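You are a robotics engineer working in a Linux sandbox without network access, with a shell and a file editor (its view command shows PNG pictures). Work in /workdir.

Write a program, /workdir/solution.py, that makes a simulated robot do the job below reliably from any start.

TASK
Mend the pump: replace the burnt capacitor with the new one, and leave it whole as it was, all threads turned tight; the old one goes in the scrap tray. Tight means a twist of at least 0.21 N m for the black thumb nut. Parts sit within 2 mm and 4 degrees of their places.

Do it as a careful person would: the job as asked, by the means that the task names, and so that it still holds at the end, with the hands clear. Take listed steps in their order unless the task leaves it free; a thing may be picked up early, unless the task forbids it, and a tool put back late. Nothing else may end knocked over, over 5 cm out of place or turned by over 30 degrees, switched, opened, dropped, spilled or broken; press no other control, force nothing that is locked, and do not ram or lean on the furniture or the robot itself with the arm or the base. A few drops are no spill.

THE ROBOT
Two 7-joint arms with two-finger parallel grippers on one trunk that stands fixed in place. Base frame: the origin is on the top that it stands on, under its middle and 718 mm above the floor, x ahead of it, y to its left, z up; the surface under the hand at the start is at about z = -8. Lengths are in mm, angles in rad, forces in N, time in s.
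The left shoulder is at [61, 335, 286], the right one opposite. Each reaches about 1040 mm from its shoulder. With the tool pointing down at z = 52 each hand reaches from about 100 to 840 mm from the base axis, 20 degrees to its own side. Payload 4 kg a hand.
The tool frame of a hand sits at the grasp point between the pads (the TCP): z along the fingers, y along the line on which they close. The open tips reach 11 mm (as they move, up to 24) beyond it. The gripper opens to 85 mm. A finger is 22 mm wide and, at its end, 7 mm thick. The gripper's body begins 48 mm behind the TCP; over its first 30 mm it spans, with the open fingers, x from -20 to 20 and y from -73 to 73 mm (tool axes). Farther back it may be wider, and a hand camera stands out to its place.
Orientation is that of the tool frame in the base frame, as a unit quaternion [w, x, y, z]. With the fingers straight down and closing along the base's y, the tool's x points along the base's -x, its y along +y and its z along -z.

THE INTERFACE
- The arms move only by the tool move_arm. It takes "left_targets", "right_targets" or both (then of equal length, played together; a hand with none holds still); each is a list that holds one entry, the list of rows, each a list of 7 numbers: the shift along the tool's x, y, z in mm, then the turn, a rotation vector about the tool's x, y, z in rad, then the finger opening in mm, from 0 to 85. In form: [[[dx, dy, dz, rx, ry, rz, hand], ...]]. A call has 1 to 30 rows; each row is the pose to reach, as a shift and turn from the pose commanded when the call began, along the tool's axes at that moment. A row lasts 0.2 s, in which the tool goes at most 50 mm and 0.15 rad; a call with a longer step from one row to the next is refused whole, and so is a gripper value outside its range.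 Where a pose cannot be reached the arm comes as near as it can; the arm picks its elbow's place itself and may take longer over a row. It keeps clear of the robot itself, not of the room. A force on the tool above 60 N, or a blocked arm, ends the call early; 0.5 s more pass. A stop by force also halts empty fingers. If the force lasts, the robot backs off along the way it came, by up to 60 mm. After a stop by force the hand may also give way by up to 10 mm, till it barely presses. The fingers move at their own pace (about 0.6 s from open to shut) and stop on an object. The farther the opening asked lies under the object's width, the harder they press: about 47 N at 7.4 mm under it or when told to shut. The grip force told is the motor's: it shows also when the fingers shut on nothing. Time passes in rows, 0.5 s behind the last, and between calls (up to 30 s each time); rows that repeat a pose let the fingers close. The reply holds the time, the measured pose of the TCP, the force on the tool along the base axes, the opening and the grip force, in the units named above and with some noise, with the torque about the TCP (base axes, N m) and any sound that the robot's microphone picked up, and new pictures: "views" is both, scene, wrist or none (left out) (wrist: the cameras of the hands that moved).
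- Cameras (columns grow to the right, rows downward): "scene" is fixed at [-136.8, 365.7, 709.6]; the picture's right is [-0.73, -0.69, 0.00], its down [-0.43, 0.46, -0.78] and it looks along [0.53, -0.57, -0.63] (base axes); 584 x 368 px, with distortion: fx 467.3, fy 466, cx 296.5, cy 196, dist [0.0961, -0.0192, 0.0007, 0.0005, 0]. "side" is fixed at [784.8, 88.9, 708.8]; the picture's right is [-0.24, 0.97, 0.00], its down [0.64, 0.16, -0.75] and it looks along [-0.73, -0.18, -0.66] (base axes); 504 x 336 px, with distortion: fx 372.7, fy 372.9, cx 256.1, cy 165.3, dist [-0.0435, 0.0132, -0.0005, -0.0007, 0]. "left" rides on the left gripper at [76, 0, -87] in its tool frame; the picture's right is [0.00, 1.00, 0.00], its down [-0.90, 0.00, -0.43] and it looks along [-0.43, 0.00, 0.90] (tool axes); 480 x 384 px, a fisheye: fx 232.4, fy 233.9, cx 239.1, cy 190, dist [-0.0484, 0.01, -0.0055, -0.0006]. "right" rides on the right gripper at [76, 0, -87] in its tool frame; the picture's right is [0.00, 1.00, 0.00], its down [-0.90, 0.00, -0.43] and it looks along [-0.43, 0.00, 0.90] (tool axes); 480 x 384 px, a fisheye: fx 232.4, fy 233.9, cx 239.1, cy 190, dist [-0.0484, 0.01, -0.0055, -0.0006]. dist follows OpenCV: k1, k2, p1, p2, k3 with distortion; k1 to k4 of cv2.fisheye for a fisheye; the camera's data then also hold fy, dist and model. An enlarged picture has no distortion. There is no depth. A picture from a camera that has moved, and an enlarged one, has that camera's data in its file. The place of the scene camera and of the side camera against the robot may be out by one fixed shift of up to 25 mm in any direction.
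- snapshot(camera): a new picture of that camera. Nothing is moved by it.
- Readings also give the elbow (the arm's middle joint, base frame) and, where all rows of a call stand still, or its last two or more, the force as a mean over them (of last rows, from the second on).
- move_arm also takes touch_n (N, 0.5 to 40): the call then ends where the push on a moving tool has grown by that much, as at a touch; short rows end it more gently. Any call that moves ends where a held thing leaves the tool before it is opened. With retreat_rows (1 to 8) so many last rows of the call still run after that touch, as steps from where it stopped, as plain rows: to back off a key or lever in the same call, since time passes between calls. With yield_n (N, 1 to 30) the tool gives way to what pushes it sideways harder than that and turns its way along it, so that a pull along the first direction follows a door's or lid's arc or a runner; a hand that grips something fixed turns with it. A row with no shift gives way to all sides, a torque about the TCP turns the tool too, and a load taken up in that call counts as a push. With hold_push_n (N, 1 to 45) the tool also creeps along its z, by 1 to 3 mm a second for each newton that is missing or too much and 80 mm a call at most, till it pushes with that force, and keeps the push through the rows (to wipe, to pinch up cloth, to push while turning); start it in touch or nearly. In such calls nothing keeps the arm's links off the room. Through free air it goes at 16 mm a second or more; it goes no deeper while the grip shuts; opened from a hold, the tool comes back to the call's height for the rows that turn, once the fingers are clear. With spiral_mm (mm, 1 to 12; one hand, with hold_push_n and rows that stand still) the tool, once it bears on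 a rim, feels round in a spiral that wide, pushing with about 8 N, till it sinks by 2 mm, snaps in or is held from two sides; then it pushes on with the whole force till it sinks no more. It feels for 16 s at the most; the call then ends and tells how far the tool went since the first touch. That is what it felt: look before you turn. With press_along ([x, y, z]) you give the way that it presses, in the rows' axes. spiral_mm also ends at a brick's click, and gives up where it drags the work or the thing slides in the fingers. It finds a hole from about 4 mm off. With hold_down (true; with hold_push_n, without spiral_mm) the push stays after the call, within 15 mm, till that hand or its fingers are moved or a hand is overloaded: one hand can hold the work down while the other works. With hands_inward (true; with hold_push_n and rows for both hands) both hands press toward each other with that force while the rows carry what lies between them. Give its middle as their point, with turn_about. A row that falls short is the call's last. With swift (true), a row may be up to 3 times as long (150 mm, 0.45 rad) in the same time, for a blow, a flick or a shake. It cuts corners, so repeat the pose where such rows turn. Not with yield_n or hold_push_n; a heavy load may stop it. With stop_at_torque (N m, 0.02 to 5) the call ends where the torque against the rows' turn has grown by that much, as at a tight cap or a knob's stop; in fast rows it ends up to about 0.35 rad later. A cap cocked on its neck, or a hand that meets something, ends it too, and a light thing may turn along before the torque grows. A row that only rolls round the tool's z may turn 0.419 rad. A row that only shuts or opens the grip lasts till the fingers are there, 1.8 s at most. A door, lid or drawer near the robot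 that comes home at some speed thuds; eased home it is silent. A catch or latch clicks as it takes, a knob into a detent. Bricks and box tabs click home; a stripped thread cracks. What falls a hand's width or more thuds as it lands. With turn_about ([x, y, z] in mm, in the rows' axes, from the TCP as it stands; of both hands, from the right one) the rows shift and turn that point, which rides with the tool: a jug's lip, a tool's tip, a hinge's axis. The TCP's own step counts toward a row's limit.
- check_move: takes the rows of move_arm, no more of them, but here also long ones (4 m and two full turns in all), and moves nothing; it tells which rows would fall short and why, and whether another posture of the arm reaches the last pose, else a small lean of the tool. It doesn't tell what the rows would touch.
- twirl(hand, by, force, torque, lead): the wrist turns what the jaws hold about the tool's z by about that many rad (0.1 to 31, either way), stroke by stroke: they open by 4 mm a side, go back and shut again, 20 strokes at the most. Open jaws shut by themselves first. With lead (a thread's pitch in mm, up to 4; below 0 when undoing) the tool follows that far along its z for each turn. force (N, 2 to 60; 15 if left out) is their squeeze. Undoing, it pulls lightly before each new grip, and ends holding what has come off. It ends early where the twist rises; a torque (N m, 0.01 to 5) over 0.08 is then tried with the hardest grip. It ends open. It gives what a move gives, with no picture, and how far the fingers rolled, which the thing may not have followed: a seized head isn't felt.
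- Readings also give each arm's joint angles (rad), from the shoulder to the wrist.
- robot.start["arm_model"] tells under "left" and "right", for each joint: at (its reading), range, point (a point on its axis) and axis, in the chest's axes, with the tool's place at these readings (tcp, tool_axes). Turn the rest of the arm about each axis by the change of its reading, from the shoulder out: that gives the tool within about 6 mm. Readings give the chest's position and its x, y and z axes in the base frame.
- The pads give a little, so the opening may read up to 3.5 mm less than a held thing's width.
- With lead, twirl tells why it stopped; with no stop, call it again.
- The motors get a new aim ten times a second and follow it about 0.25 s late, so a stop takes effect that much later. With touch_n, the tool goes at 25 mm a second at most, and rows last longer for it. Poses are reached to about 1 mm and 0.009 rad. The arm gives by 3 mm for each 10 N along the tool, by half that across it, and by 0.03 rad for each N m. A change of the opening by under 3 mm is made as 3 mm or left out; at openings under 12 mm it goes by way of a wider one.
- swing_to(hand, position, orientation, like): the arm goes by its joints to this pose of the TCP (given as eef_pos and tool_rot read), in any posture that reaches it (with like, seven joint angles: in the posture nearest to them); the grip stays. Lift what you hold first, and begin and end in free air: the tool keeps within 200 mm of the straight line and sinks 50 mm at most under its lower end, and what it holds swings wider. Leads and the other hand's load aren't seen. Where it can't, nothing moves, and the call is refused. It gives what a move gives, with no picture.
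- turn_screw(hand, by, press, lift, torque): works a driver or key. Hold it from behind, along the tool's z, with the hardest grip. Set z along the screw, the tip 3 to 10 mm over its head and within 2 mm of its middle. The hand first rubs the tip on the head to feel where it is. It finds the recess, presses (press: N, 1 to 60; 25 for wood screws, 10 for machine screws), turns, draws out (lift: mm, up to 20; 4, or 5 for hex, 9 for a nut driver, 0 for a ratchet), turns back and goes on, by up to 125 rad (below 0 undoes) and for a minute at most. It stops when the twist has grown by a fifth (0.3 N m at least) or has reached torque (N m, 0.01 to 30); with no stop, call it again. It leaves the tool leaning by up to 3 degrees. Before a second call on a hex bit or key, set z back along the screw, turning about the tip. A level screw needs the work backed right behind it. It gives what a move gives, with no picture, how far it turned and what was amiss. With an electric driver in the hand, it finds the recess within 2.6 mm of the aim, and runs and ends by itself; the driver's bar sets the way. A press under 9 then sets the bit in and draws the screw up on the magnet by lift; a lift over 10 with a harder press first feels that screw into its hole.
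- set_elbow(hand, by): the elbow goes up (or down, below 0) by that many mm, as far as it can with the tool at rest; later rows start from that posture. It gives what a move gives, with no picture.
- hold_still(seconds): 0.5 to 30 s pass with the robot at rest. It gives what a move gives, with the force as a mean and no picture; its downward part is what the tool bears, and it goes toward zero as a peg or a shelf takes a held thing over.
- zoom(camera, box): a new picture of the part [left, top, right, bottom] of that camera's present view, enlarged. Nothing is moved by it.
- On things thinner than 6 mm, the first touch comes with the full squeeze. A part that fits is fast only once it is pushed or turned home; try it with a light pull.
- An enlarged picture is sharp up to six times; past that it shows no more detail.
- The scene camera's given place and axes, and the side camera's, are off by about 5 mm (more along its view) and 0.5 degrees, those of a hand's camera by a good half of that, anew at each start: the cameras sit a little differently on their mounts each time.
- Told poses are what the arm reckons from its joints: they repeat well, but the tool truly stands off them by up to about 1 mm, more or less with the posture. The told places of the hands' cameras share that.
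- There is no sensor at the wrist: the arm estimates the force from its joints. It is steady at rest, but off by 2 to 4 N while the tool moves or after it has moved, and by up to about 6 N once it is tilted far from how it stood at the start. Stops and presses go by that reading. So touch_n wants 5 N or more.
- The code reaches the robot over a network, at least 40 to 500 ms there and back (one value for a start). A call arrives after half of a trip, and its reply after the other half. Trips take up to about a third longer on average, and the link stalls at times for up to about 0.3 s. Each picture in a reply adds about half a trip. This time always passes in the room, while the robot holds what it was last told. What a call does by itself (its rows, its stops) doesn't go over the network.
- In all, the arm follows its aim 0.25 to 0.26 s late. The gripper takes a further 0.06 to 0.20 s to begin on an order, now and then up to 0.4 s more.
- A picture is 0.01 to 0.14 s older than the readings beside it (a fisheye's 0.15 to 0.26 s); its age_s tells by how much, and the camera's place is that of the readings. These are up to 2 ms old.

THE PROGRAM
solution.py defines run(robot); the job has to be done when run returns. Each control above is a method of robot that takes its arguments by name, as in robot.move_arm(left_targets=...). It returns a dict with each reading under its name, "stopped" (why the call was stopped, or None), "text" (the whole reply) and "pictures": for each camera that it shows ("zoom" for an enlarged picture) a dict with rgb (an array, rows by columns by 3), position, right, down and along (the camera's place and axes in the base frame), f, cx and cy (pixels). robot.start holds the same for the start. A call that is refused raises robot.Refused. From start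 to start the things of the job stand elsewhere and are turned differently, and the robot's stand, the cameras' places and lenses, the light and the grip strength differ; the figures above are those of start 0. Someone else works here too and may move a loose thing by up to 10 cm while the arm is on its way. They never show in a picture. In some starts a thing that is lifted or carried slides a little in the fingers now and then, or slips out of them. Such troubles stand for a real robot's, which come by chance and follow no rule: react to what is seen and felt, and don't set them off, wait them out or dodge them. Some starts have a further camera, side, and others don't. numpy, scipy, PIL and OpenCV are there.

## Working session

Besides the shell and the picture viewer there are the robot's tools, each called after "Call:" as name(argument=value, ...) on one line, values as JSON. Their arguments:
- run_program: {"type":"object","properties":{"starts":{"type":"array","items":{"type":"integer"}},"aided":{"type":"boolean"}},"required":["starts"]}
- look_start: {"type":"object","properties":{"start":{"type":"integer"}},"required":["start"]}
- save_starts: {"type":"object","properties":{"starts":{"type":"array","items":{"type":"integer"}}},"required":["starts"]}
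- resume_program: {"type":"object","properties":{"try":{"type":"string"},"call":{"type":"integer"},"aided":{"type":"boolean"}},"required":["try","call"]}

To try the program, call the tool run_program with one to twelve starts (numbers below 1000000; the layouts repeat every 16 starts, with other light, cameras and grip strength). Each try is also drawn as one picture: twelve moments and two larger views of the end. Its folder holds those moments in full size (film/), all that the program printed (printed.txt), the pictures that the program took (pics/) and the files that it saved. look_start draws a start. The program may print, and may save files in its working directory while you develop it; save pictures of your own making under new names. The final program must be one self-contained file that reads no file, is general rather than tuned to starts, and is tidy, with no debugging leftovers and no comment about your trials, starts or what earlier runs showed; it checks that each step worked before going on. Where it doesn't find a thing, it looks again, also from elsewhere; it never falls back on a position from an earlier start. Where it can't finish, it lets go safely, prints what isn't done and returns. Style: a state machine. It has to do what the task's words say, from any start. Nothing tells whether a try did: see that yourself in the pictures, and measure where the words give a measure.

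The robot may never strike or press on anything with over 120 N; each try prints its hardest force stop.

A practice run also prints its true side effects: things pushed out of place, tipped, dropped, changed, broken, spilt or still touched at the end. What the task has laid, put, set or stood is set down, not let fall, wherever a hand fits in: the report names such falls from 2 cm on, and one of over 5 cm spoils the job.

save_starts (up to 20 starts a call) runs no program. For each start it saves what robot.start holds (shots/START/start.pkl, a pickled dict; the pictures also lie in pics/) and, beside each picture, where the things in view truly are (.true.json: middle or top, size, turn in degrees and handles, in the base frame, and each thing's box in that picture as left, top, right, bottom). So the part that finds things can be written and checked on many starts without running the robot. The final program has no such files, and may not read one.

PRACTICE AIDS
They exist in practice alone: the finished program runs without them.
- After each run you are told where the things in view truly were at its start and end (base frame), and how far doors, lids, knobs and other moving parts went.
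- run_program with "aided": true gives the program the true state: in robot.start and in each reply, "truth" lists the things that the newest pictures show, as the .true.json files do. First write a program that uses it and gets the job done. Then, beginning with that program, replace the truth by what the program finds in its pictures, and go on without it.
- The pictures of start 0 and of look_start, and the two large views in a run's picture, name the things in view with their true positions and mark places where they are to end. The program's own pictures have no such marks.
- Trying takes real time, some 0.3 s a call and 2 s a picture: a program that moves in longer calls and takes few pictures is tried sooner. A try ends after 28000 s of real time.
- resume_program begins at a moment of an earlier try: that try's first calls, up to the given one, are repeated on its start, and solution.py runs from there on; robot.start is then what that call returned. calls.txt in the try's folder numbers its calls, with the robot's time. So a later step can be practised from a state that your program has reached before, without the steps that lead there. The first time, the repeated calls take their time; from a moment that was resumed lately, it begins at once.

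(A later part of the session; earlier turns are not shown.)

Call:
run_program(starts=[60,61,62,63,65,66,67,68,69,70,71,72], aided=true)

```text
start 60: the program ran to its end; ended at 828 s after 279 calls; force stops 0; side effects: none; picture: runs/023_start60/film.png
truly, at the start (base frame, mm): blue water pump middle [205.0, -75.0, 94.0], turned -90.0 degrees; grey terminal cover middle [205.0, -63.0, 149.0], turned -90.0 degrees; new capacitor middle [155.0, 151.0, 17.0], turned 155.0 degrees; black thumb nut middle [205.0, -86.0, 190.0], turned 106.0 degrees; scrap tray top [298.0, -288.0, 3.0], turned -52.0 degrees; water pump leaflet middle [469.0, -48.0, 131.0], turned -77.0 degrees; red side cutters middle [662.0, 31.0, 8.0], turned 59.0 degrees; work cloth middle [568.0, 200.0, 0.0], its own corners [[202.0, 521.0, 1.0], [439.0, -259.0, 0.0], [890.0, -88.0, 0.0], [709.0, 626.0, 1.0]], 100% lying open; red side cutters handle middle [676.0, 9.0, 8.0], turned to -0.0 degrees (shut 0.0, open 38.0); scrap tray middle [298.0, -288.0, 12.0], turned -52.0 degrees; slot wedge middle [720.0, 45.0, 2.0], turned -97.0 degrees; spares block middle [202.0, 101.0, 10.0], turned -79.0 degrees; emery paper middle [714.0, -26.0, 1.0], its own corners [[730.0, 27.0, 1.0], [672.0, -60.0, 3.0], [698.0, -78.0, 3.0], [757.0, 9.0, 0.0]], 100% lying open
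truly, at the end (base frame, mm): blue water pump middle [205.0, -76.0, 94.0], turned -90.0 degrees; grey terminal cover middle [205.0, -63.0, 149.0], turned -90.0 degrees; new capacitor middle [205.0, -46.0, 142.0], turned -89.0 degrees; black thumb nut middle [205.0, -86.0, 188.0], turned 141.0 degrees; burnt capacitor middle [299.0, -289.0, 18.0], turned -112.0 degrees; scrap tray top [298.0, -288.0, 3.0], turned -52.0 degrees
truly, parts that move: red side cutters handle turns from 0 (shut) to 38 (open) degrees: -0 at the start, -0 to -0 on the way, -0 at the end; orange side cutters handle turns from 0 (shut) to 38 (open) degrees: 0 at the start, 0 to 0 on the way, 0 at the end
END finish 828.2 left

start 61: the program ran to its end; ended at 987 s after 298 calls; force stops 0; side effects: none; picture: runs/023_start61/film.png
truly, at the start (base frame, mm): blue water pump middle [234.0, 30.0, 95.0], turned -110.0 degrees; grey terminal cover middle [239.0, 42.0, 150.0], turned -110.0 degrees; new capacitor middle [207.0, 297.0, 13.0], turned 86.0 degrees; black thumb nut middle [231.0, 20.0, 190.0], turned -110.0 degrees; scrap tray top [288.0, -216.0, 3.0], turned -97.0 degrees; water pump leaflet middle [476.0, 34.0, 125.0], turned -84.0 degrees; scrap tray middle [288.0, -216.0, 12.0], turned -97.0 degrees
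truly, at the end (base frame, mm): blue water pump middle [234.0, 29.0, 95.0], turned -110.0 degrees; grey terminal cover middle [238.0, 42.0, 150.0], turned -110.0 degrees; new capacitor middle [245.0, 58.0, 143.0], turned 71.0 degrees; black thumb nut middle [230.0, 19.0, 190.0], turned -132.0 degrees; burnt capacitor middle [304.0, -220.0, 18.0], turned 151.0 degrees; scrap tray top [289.0, -215.0, 3.0], turned -97.0 degrees
truly, parts that move: red side cutters handle turns from 0 (shut) to 38 (open) degrees: -0 at the start, -0 to -0 on the way, -0 at the end; orange side cutters handle turns from 0 (shut) to 38 (open) degrees: 0 at the start, 0 to 0 on the way, 0 at the end
END finish 986.6 left

start 62: the program ran to its end; ended at 955 s after 289 calls; force stops 0; side effects: none; picture: runs/023_start62/film.png
truly, at the start (base frame, mm): blue water pump middle [225.0, -174.0, 94.0], turned -74.0 degrees; grey terminal cover middle [221.0, -161.0, 150.0], turned -74.0 degrees; new capacitor middle [340.0, 173.0, 12.0], turned 49.0 degrees; black thumb nut middle [228.0, -184.0, 190.0], turned -74.0 degrees; scrap tray top [226.0, -419.0, 1.0], turned -73.0 degrees; water pump leaflet middle [456.0, -208.0, 130.0], turned -95.0 degrees; work cloth middle [628.0, -4.0, -3.0], its own corners [[382.0, 416.0, -1.0], [362.0, -399.0, -3.0], [843.0, -378.0, -3.0], [897.0, 356.0, -2.0]], 100% lying open; red side cutters middle [665.0, -193.0, 6.0], turned 40.0 degrees; spares block middle [235.0, 27.0, 7.0], turned -92.0 degrees; ball bearing middle [756.0, 60.0, 60.0], turned -95.0 degrees; part wound stator middle [756.0, 58.0, 55.0], turned -95.0 degrees
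truly, at the end (base frame, mm): blue water pump middle [224.0, -174.0, 94.0], turned -74.0 degrees; grey terminal cover middle [221.0, -162.0, 150.0], turned -74.0 degrees; new capacitor middle [216.0, -144.0, 143.0], turned -74.0 degrees; black thumb nut middle [228.0, -184.0, 190.0], turned -64.0 degrees; burnt capacitor middle [225.0, -420.0, 16.0], turned -43.0 degrees; scrap tray top [226.0, -419.0, 1.0], turned -73.0 degrees
truly, parts that move: red side cutters handle turns from 0 (shut) to 38 (open) degrees: -0 at the start, -0 to -0 on the way, -0 at the end; orange side cutters handle turns from 0 (shut) to 38 (open) degrees: 0 at the start, 0 to 0 on the way, 0 at the end
END finish 955.1 left

start 63: the program ran to its end; ended at 830 s after 287 calls; force stops 0; side effects: none; picture: runs/023_start63/film.png
truly, at the start (base frame, mm): blue water pump middle [264.0, -66.0, 90.0], turned -79.0 degrees; grey terminal cover middle [261.0, -54.0, 143.0], turned -79.0 degrees; new capacitor middle [244.0, 141.0, 13.0], turned -99.0 degrees; black thumb nut middle [266.0, -76.0, 182.0], turned 168.0 degrees; scrap tray top [283.0, -257.0, 3.0], turned -73.0 degrees; water pump leaflet middle [462.0, -7.0, 123.0], turned -78.0 degrees; scrap tray middle [283.0, -257.0, 12.0], turned -73.0 degrees
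truly, at the end (base frame, mm): blue water pump middle [264.0, -66.0, 90.0], turned -79.0 degrees; grey terminal cover middle [262.0, -54.0, 143.0], turned -79.0 degrees; new capacitor middle [259.0, -37.0, 137.0], turned -80.0 degrees; black thumb nut middle [266.0, -76.0, 181.0], turned -9.0 degrees; burnt capacitor middle [282.0, -257.0, 17.0], turned -163.0 degrees; scrap tray top [283.0, -257.0, 3.0], turned -73.0 degrees
truly, parts that move: red side cutters handle turns from 0 (shut) to 38 (open) degrees: -0 at the start, -0 to -0 on the way, -0 at the end; orange side cutters handle turns from 0 (shut) to 38 (open) degrees: -0 at the start, -0 to -0 on the way, -0 at the end
END finish 829.8 right

start 65: the program ran to its end; ended at 959 s after 327 calls; force stops 0; side effects: none; picture: runs/023_start65/film.png
truly, at the start (base frame, mm): blue water pump middle [223.0, 41.0, 86.0], turned -84.0 degrees; grey terminal cover middle [222.0, 53.0, 138.0], turned -84.0 degrees; new capacitor middle [220.0, 168.0, 9.0], turned -69.0 degrees; black thumb nut middle [224.0, 31.0, 177.0], turned -61.0 degrees; scrap tray top [247.0, -156.0, -1.0], turned -52.0 degrees; water pump leaflet middle [461.0, 74.0, 121.0], turned -81.0 degrees; spares block middle [206.0, 248.0, 5.0], turned -54.0 degrees; scrap tray middle [247.0, -156.0, 7.0], turned -52.0 degrees; work cloth middle [578.0, 315.0, -4.0], its own corners [[237.0, 662.0, -3.0], [416.0, -134.0, -5.0], [878.0, 4.0, -5.0], [751.0, 729.0, -4.0]], 100% lying open
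truly, at the end (base frame, mm): blue water pump middle [223.0, 41.0, 86.0], turned -84.0 degrees; grey terminal cover middle [222.0, 53.0, 138.0], turned -84.0 degrees; new capacitor middle [220.0, 70.0, 132.0], turned 95.0 degrees; black thumb nut middle [224.0, 31.0, 176.0], turned -26.0 degrees; burnt capacitor middle [244.0, -153.0, 13.0], turned -142.0 degrees; scrap tray top [247.0, -156.0, -1.0], turned -52.0 degrees
truly, parts that move: red side cutters handle turns from 0 (shut) to 38 (open) degrees: -0 at the start, -0 to -0 on the way, -0 at the end; orange side cutters handle turns from 0 (shut) to 38 (open) degrees: 0 at the start, 0 to 0 on the way, 0 at the end
END finish 958.9 right

start 66: the program ran to its end; ended at 821 s after 296 calls; force stops 0; side effects: none; picture: runs/023_start66/film.png
truly, at the start (base frame, mm): blue water pump middle [292.0, -14.0, 90.0], turned -86.0 degrees; grey terminal cover middle [291.0, -2.0, 144.0], turned -86.0 degrees; new capacitor middle [265.0, 233.0, 11.0], turned 117.0 degrees; black thumb nut middle [292.0, -24.0, 183.0], turned 109.0 degrees; scrap tray top [191.0, -277.0, 1.0], turned -100.0 degrees; water pump leaflet middle [467.0, -90.0, 125.0], turned -103.0 degrees; spares block middle [317.0, 175.0, 7.0], turned -77.0 degrees
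truly, at the end (base frame, mm): blue water pump middle [292.0, -14.0, 90.0], turned -86.0 degrees; grey terminal cover middle [291.0, -2.0, 144.0], turned -86.0 degrees; new capacitor middle [290.0, 15.0, 138.0], turned 94.0 degrees; black thumb nut middle [292.0, -25.0, 183.0], turned 47.0 degrees; burnt capacitor middle [192.0, -276.0, 16.0], turned 139.0 degrees; scrap tray top [191.0, -277.0, 1.0], turned -100.0 degrees
truly, parts that move: red side cutters handle turns from 0 (shut) to 38 (open) degrees: -0 at the start, -0 to -0 on the way, -0 at the end; orange side cutters handle turns from 0 (shut) to 38 (open) degrees: 0 at the start, 0 to 0 on the way, 0 at the end
END finish 820.7 left

start 67: the program ran to its end; ended at 822 s after 275 calls; force stops 0; side effects: none; picture: runs/023_start67/film.png
truly, at the start (base frame, mm): blue water pump middle [125.0, -3.0, 89.0], turned -104.0 degrees; grey terminal cover middle [128.0, 10.0, 145.0], turned -104.0 degrees; new capacitor middle [282.0, 221.0, 11.0], turned 134.0 degrees; black thumb nut middle [123.0, -13.0, 185.0], turned 63.0 degrees; scrap tray top [183.0, -240.0, -2.0], turned -73.0 degrees; spares block middle [263.0, 165.0, 4.0], turned -92.0 degrees; water pump leaflet middle [468.0, -89.0, 117.0], turned -102.0 degrees
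truly, at the end (base frame, mm): blue water pump middle [125.0, -3.0, 89.0], turned -104.0 degrees; grey terminal cover middle [128.0, 10.0, 145.0], turned -104.0 degrees; new capacitor middle [133.0, 27.0, 138.0], turned -103.0 degrees; black thumb nut middle [123.0, -13.0, 185.0], turned 3.0 degrees; burnt capacitor middle [183.0, -245.0, 12.0], turned -13.0 degrees; scrap tray top [183.0, -240.0, -2.0], turned -73.0 degrees
truly, parts that move: red side cutters handle turns from 0 (shut) to 38 (open) degrees: -0 at the start, -0 to -0 on the way, -0 at the end; orange side cutters handle turns from 0 (shut) to 38 (open) degrees: 0 at the start, 0 to 0 on the way, 0 at the end
END finish 822.1 left

start 68: the program ran to its end; ended at 637 s after 233 calls; force stops 0; side effects: burnt capacitor is still touched; picture: runs/023_start68/film.png
truly, at the start (base frame, mm): blue water pump middle [204.0, 372.0, 95.0], turned 72.0 degrees; grey terminal cover middle [199.0, 359.0, 156.0], turned 72.0 degrees; new capacitor middle [16.0, 66.0, 6.0], turned 69.0 degrees; black thumb nut middle [207.0, 384.0, 200.0], turned 72.0 degrees; scrap tray top [118.0, 634.0, -6.0], turned 63.0 degrees
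truly, at the end (base frame, mm): blue water pump middle [212.0, 386.0, 95.0], turned 86.0 degrees; grey terminal cover middle [154.0, 128.0, 25.0], turned -29.0 degrees; new capacitor middle [16.0, 66.0, 6.0], turned 69.0 degrees; black thumb nut middle [185.0, 10.0, -1.0], turned -148.0 degrees; burnt capacitor middle [92.0, 541.0, 91.0], turned 36.0 degrees; scrap tray top [118.0, 634.0, -6.0], turned 63.0 degrees; scrap tray middle [118.0, 634.0, 3.0], turned 63.0 degrees; water pump leaflet middle [-141.0, 438.0, 119.0], turned 81.0 degrees; spares block middle [25.0, 202.0, 2.0], turned 69.0 degrees
survey#25: the pump is nowhere to be seen
unscrew#115: the left arm stopped short: stopped in row 1 (left hand): the arm was blocked (arm near the robot's body); the commanded pose is now the measured one
pull_old#167: the right hand finds no room there
pull_old#192: the right arm stopped short: out of reach
scrap_old#204: the right hand finds no room there
scrap_old#209: the right hand finds no room there
scrap_old#212: the right hand finds no room there
recover#213: the right hand finds no room there
scrap_old#216: the right hand finds no room there
scrap_old#219: the right hand finds no room there
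scrap_old#222: the right hand finds no room there
recover#223: the right hand finds no room there
scrap_old#226: the right hand finds no room there
scrap_old#230: the right hand finds no room there
END give_up 628.3 right

start 69: the program ran to its end; ended at 869 s after 288 calls; force stops 0; side effects: none; picture: runs/023_start69/film.png
truly, at the start (base frame, mm): blue water pump middle [153.0, -109.0, 86.0], turned -68.0 degrees; grey terminal cover middle [148.0, -98.0, 141.0], turned -68.0 degrees; new capacitor middle [307.0, 75.0, 6.0], turned -143.0 degrees; black thumb nut middle [157.0, -119.0, 183.0], turned -100.0 degrees; scrap tray top [303.0, -297.0, -5.0], turned -81.0 degrees; water pump leaflet middle [474.0, -90.0, 115.0], turned -85.0 degrees
truly, at the end (base frame, mm): blue water pump middle [154.0, -109.0, 86.0], turned -68.0 degrees; grey terminal cover middle [149.0, -97.0, 141.0], turned -68.0 degrees; new capacitor middle [143.0, -81.0, 135.0], turned -70.0 degrees; black thumb nut middle [158.0, -119.0, 181.0], turned 52.0 degrees; burnt capacitor middle [304.0, -297.0, 10.0], turned -171.0 degrees; scrap tray top [303.0, -297.0, -5.0], turned -81.0 degrees
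truly, parts that move: red side cutters handle turns from 0 (shut) to 38 (open) degrees: -0 at the start, -0 to -0 on the way, -0 at the end; orange side cutters handle turns from 0 (shut) to 38 (open) degrees: 0 at the start, 0 to 0 on the way, 0 at the end
END finish 869.2 right

start 70: the program ran to its end; ended at 904 s after 294 calls; force stops 0; side effects: none; picture: runs/023_start70/film.png
truly, at the start (base frame, mm): blue water pump middle [149.0, 31.0, 91.0], turned -105.0 degrees; grey terminal cover middle [152.0, 43.0, 149.0], turned -105.0 degrees; new capacitor middle [373.0, 149.0, 8.0], turned 145.0 degrees; black thumb nut middle [146.0, 20.0, 190.0], turned -10.0 degrees; scrap tray top [243.0, -222.0, -4.0], turned -73.0 degrees; water pump leaflet middle [453.0, -42.0, 122.0], turned -100.0 degrees; scrap tray middle [243.0, -222.0, 5.0], turned -73.0 degrees; spares block middle [277.0, 188.0, 3.0], turned -112.0 degrees
truly, at the end (base frame, mm): blue water pump middle [149.0, 31.0, 91.0], turned -105.0 degrees; grey terminal cover middle [152.0, 44.0, 148.0], turned -105.0 degrees; new capacitor middle [157.0, 61.0, 141.0], turned 74.0 degrees; black thumb nut middle [146.0, 20.0, 189.0], turned -179.0 degrees; burnt capacitor middle [245.0, -224.0, 12.0], turned 48.0 degrees; scrap tray top [243.0, -222.0, -4.0], turned -73.0 degrees
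truly, parts that move: red side cutters handle turns from 0 (shut) to 38 (open) degrees: -0 at the start, -0 to -0 on the way, -0 at the end; orange side cutters handle turns from 0 (shut) to 38 (open) degrees: 0 at the start, 0 to 0 on the way, 0 at the end
END finish 904.0 right

start 71: the program ran to its end; ended at 1400 s after 499 calls; force stops 0; side effects: none; picture: runs/023_start71/film.png
truly, at the start (base frame, mm): blue water pump middle [267.0, -32.0, 90.0], turned -98.0 degrees; grey terminal cover middle [269.0, -19.0, 145.0], turned -98.0 degrees; new capacitor middle [245.0, 219.0, 11.0], turned 132.0 degrees; black thumb nut middle [266.0, -42.0, 185.0], turned -98.0 degrees; scrap tray top [286.0, -289.0, -2.0], turned -58.0 degrees; water pump leaflet middle [477.0, -10.0, 118.0], turned -80.0 degrees; scrap tray middle [286.0, -289.0, 7.0], turned -58.0 degrees
truly, at the end (base frame, mm): 
park_nut#117: the nut slipped out of the left hand
recover#164: the nut is not where it was
recover#217: the nut is not where it was
recover#267: the nut is not where it was
recover#323: the nut is not where it was
take_nut#496: the left hand finds no room there
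take_nut#496: the right hand finds no room there
take_nut#496: the left hand finds no room there
take_nut#496: the right hand finds no room there
take_nut#496: the left hand finds no room there
take_nut#496: the right hand finds no room there
take_nut#496: the left hand finds no room there
take_nut#496: the right hand finds no room there
END give_up 1400.1 right

start 72: the program ran to its end; ended at 994 s after 361 calls; force stops 0; side effects: burnt capacitor is still touched; picture: runs/023_start72/film.png
truly, at the start (base frame, mm): blue water pump middle [131.0, 16.0, 97.0], turned 87.0 degrees; grey terminal cover middle [130.0, 3.0, 155.0], turned 87.0 degrees; new capacitor middle [-9.0, -88.0, 14.0], turned -93.0 degrees; black thumb nut middle [132.0, 28.0, 196.0], turned -95.0 degrees; scrap tray top [15.0, 203.0, 2.0], turned 90.0 degrees
truly, at the end (base frame, mm): blue water pump middle [131.0, 16.0, 97.0], turned 87.0 degrees; grey terminal cover middle [-48.0, -153.0, 31.0], turned -120.0 degrees; new capacitor middle [-9.0, -88.0, 14.0], turned -93.0 degrees; black thumb nut middle [162.0, -154.0, 7.0], turned -60.0 degrees; burnt capacitor middle [86.0, -129.0, 112.0], turned 60.0 degrees; scrap tray top [15.0, 203.0, 2.0], turned 90.0 degrees; spares block middle [41.0, -194.0, 9.0], turned 124.0 degrees; water pump leaflet middle [-210.0, 4.0, 125.0], turned 91.0 degrees; scrap tray middle [15.0, 203.0, 11.0], turned 90.0 degrees
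scrap_old#122: the tray is not where it was
recover#169: the tray is not where it was
recover#212: the tray is not where it was
recover#252: the tray is not where it was
recover#256: the left hand finds no room there
scrap_old#261: the tray is not where it was
recover#303: the tray is not where it was
recover#346: the tray is not where it was
recover#353: the left hand finds no room there
scrap_old#357: the tray is not where it was
recover#358: the left hand finds no room there
END give_up 978.9 left
```

```bash
cd /workdir && grep -n "== \|TROUBLE" runs/023_start68/log.txt | cut -c1-180 | head -40; grep -n "== " runs/022_start52/log.txt | head -5;  grep -n "== " runs/020_start36/log.txt | head -5
```

```text
1:== survey #0 t=0.0 main=left size=1.000 table=0.0 cpu=0
27:!! TROUBLE survey the pump is nowhere to be seen ['survey', 'find_pump']
29:== recover #25 t=45.0 main=left size=1.000 table=-5.0 cpu=1
30:== survey #25 t=45.0 main=left size=1.000 table=-5.0 cpu=1
66:== measure #51 t=95.4 main=left size=1.000 table=-5.0 cpu=8
120:== unscrew #99 t=189.0 main=left size=1.085 table=-8.8 cpu=10
138:!! TROUBLE unscrew the left arm stopped short: stopped in row 1 (left hand): the arm was blocked (arm near the robot's body); the commanded pose is now the measured one ['unscr
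145:== recover #115 t=375.0 main=left size=1.085 table=-8.8 cpu=11
150:== unscrew #119 t=381.6 main=left size=1.085 table=-8.8 cpu=11
177:== park_nut #133 t=420.0 main=left size=1.085 table=-8.8 cpu=18
188:== take_cover #142 t=450.4 main=left size=1.085 table=-8.8 cpu=19
203:== park_cover #152 t=466.4 main=left size=1.085 table=-8.8 cpu=19
212:== pull_old #159 t=482.1 main=left size=1.085 table=-8.8 cpu=20
222:!! TROUBLE pull_old the right hand finds no room there ['pull_old', 'hold_down', 'press_approaches', 'ranked']
227:== recover #167 t=496.3 main=left size=1.085 table=-8.8 cpu=21
231:== pull_old #170 t=500.9 main=right size=1.085 table=-8.8 cpu=21
255:!! TROUBLE pull_old the right arm stopped short: out of reach ['pull_old', 'rise', 'go']
260:== recover #192 t=545.0 main=right size=1.085 table=-8.8 cpu=23
272:== scrap_old #197 t=550.9 main=right size=1.085 table=-8.8 cpu=27
280:!! TROUBLE scrap_old the right hand finds no room there ['scrap_old', 'ranked']
283:== recover #204 t=575.9 main=right size=1.085 table=-8.8 cpu=28
293:== scrap_old #207 t=579.1 main=right size=1.085 table=-8.8 cpu=32
296:!! TROUBLE scrap_old the right hand finds no room there ['scrap_old', 'ranked']
299:== recover #209 t=584.4 main=right size=1.085 table=-8.8 cpu=32
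307:== scrap_old #210 t=584.4 main=right size=1.085 table=-8.8 cpu=36
310:!! TROUBLE scrap_old the right hand finds no room there ['scrap_old', 'ranked']
313:== recover #212 t=590.0 main=right size=1.085 table=-8.8 cpu=36
321:!! TROUBLE recover the right hand finds no room there ['recover', 'park', 'ranked']
323:== recover #213 t=590.0 main=right size=1.085 table=-8.8 cpu=41
331:== scrap_old #214 t=590.0 main=right size=1.085 table=-8.8 cpu=45
334:!! TROUBLE scrap_old the right hand finds no room there ['scrap_old', 'ranked']
337:== recover #216 t=599.7 main=right size=1.085 table=-8.8 cpu=45
345:== scrap_old #217 t=599.7 main=right size=1.085 table=-8.8 cpu=49
348:!! TROUBLE scrap_old the right hand finds no room there ['scrap_old', 'ranked']
351:== recover #219 t=605.0 main=right size=1.085 table=-8.8 cpu=49
359:== scrap_old #220 t=605.0 main=right size=1.085 table=-8.8 cpu=53
362:!! TROUBLE scrap_old the right hand finds no room there ['scrap_old', 'ranked']
365:== recover #222 t=610.5 main=right size=1.085 table=-8.8 cpu=53
373:!! TROUBLE recover the right hand finds no room there ['recover', 'park', 'ranked']
375:== recover #223 t=610.5 main=right size=1.085 table=-8.8 cpu=57
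1:== survey #0 t=0.0 main=left size=1.000 table=0.0 cpu=1
38:== measure #27 t=54.8 main=left size=1.000 table=-5.0 cpu=5
93:== unscrew #76 t=158.1 main=left size=1.098 table=-10.0 cpu=8
130:== park_nut #102 t=343.6 main=left size=1.098 table=-10.0 cpu=12
139:== take_cover #108 t=359.2 main=left size=1.098 table=-10.0 cpu=12
1:== survey #0 t=0.0 main=left size=1.000 table=0.0 cpu=1
38:== measure #27 t=50.7 main=left size=1.000 table=-5.0 cpu=5
92:== unscrew #75 t=142.8 main=left size=1.093 table=-9.6 cpu=9
117:== park_nut #90 t=363.0 main=left size=1.093 table=-9.6 cpu=13
129:== take_cover #100 t=395.3 main=left size=1.093 table=-9.6 cpu=13
```

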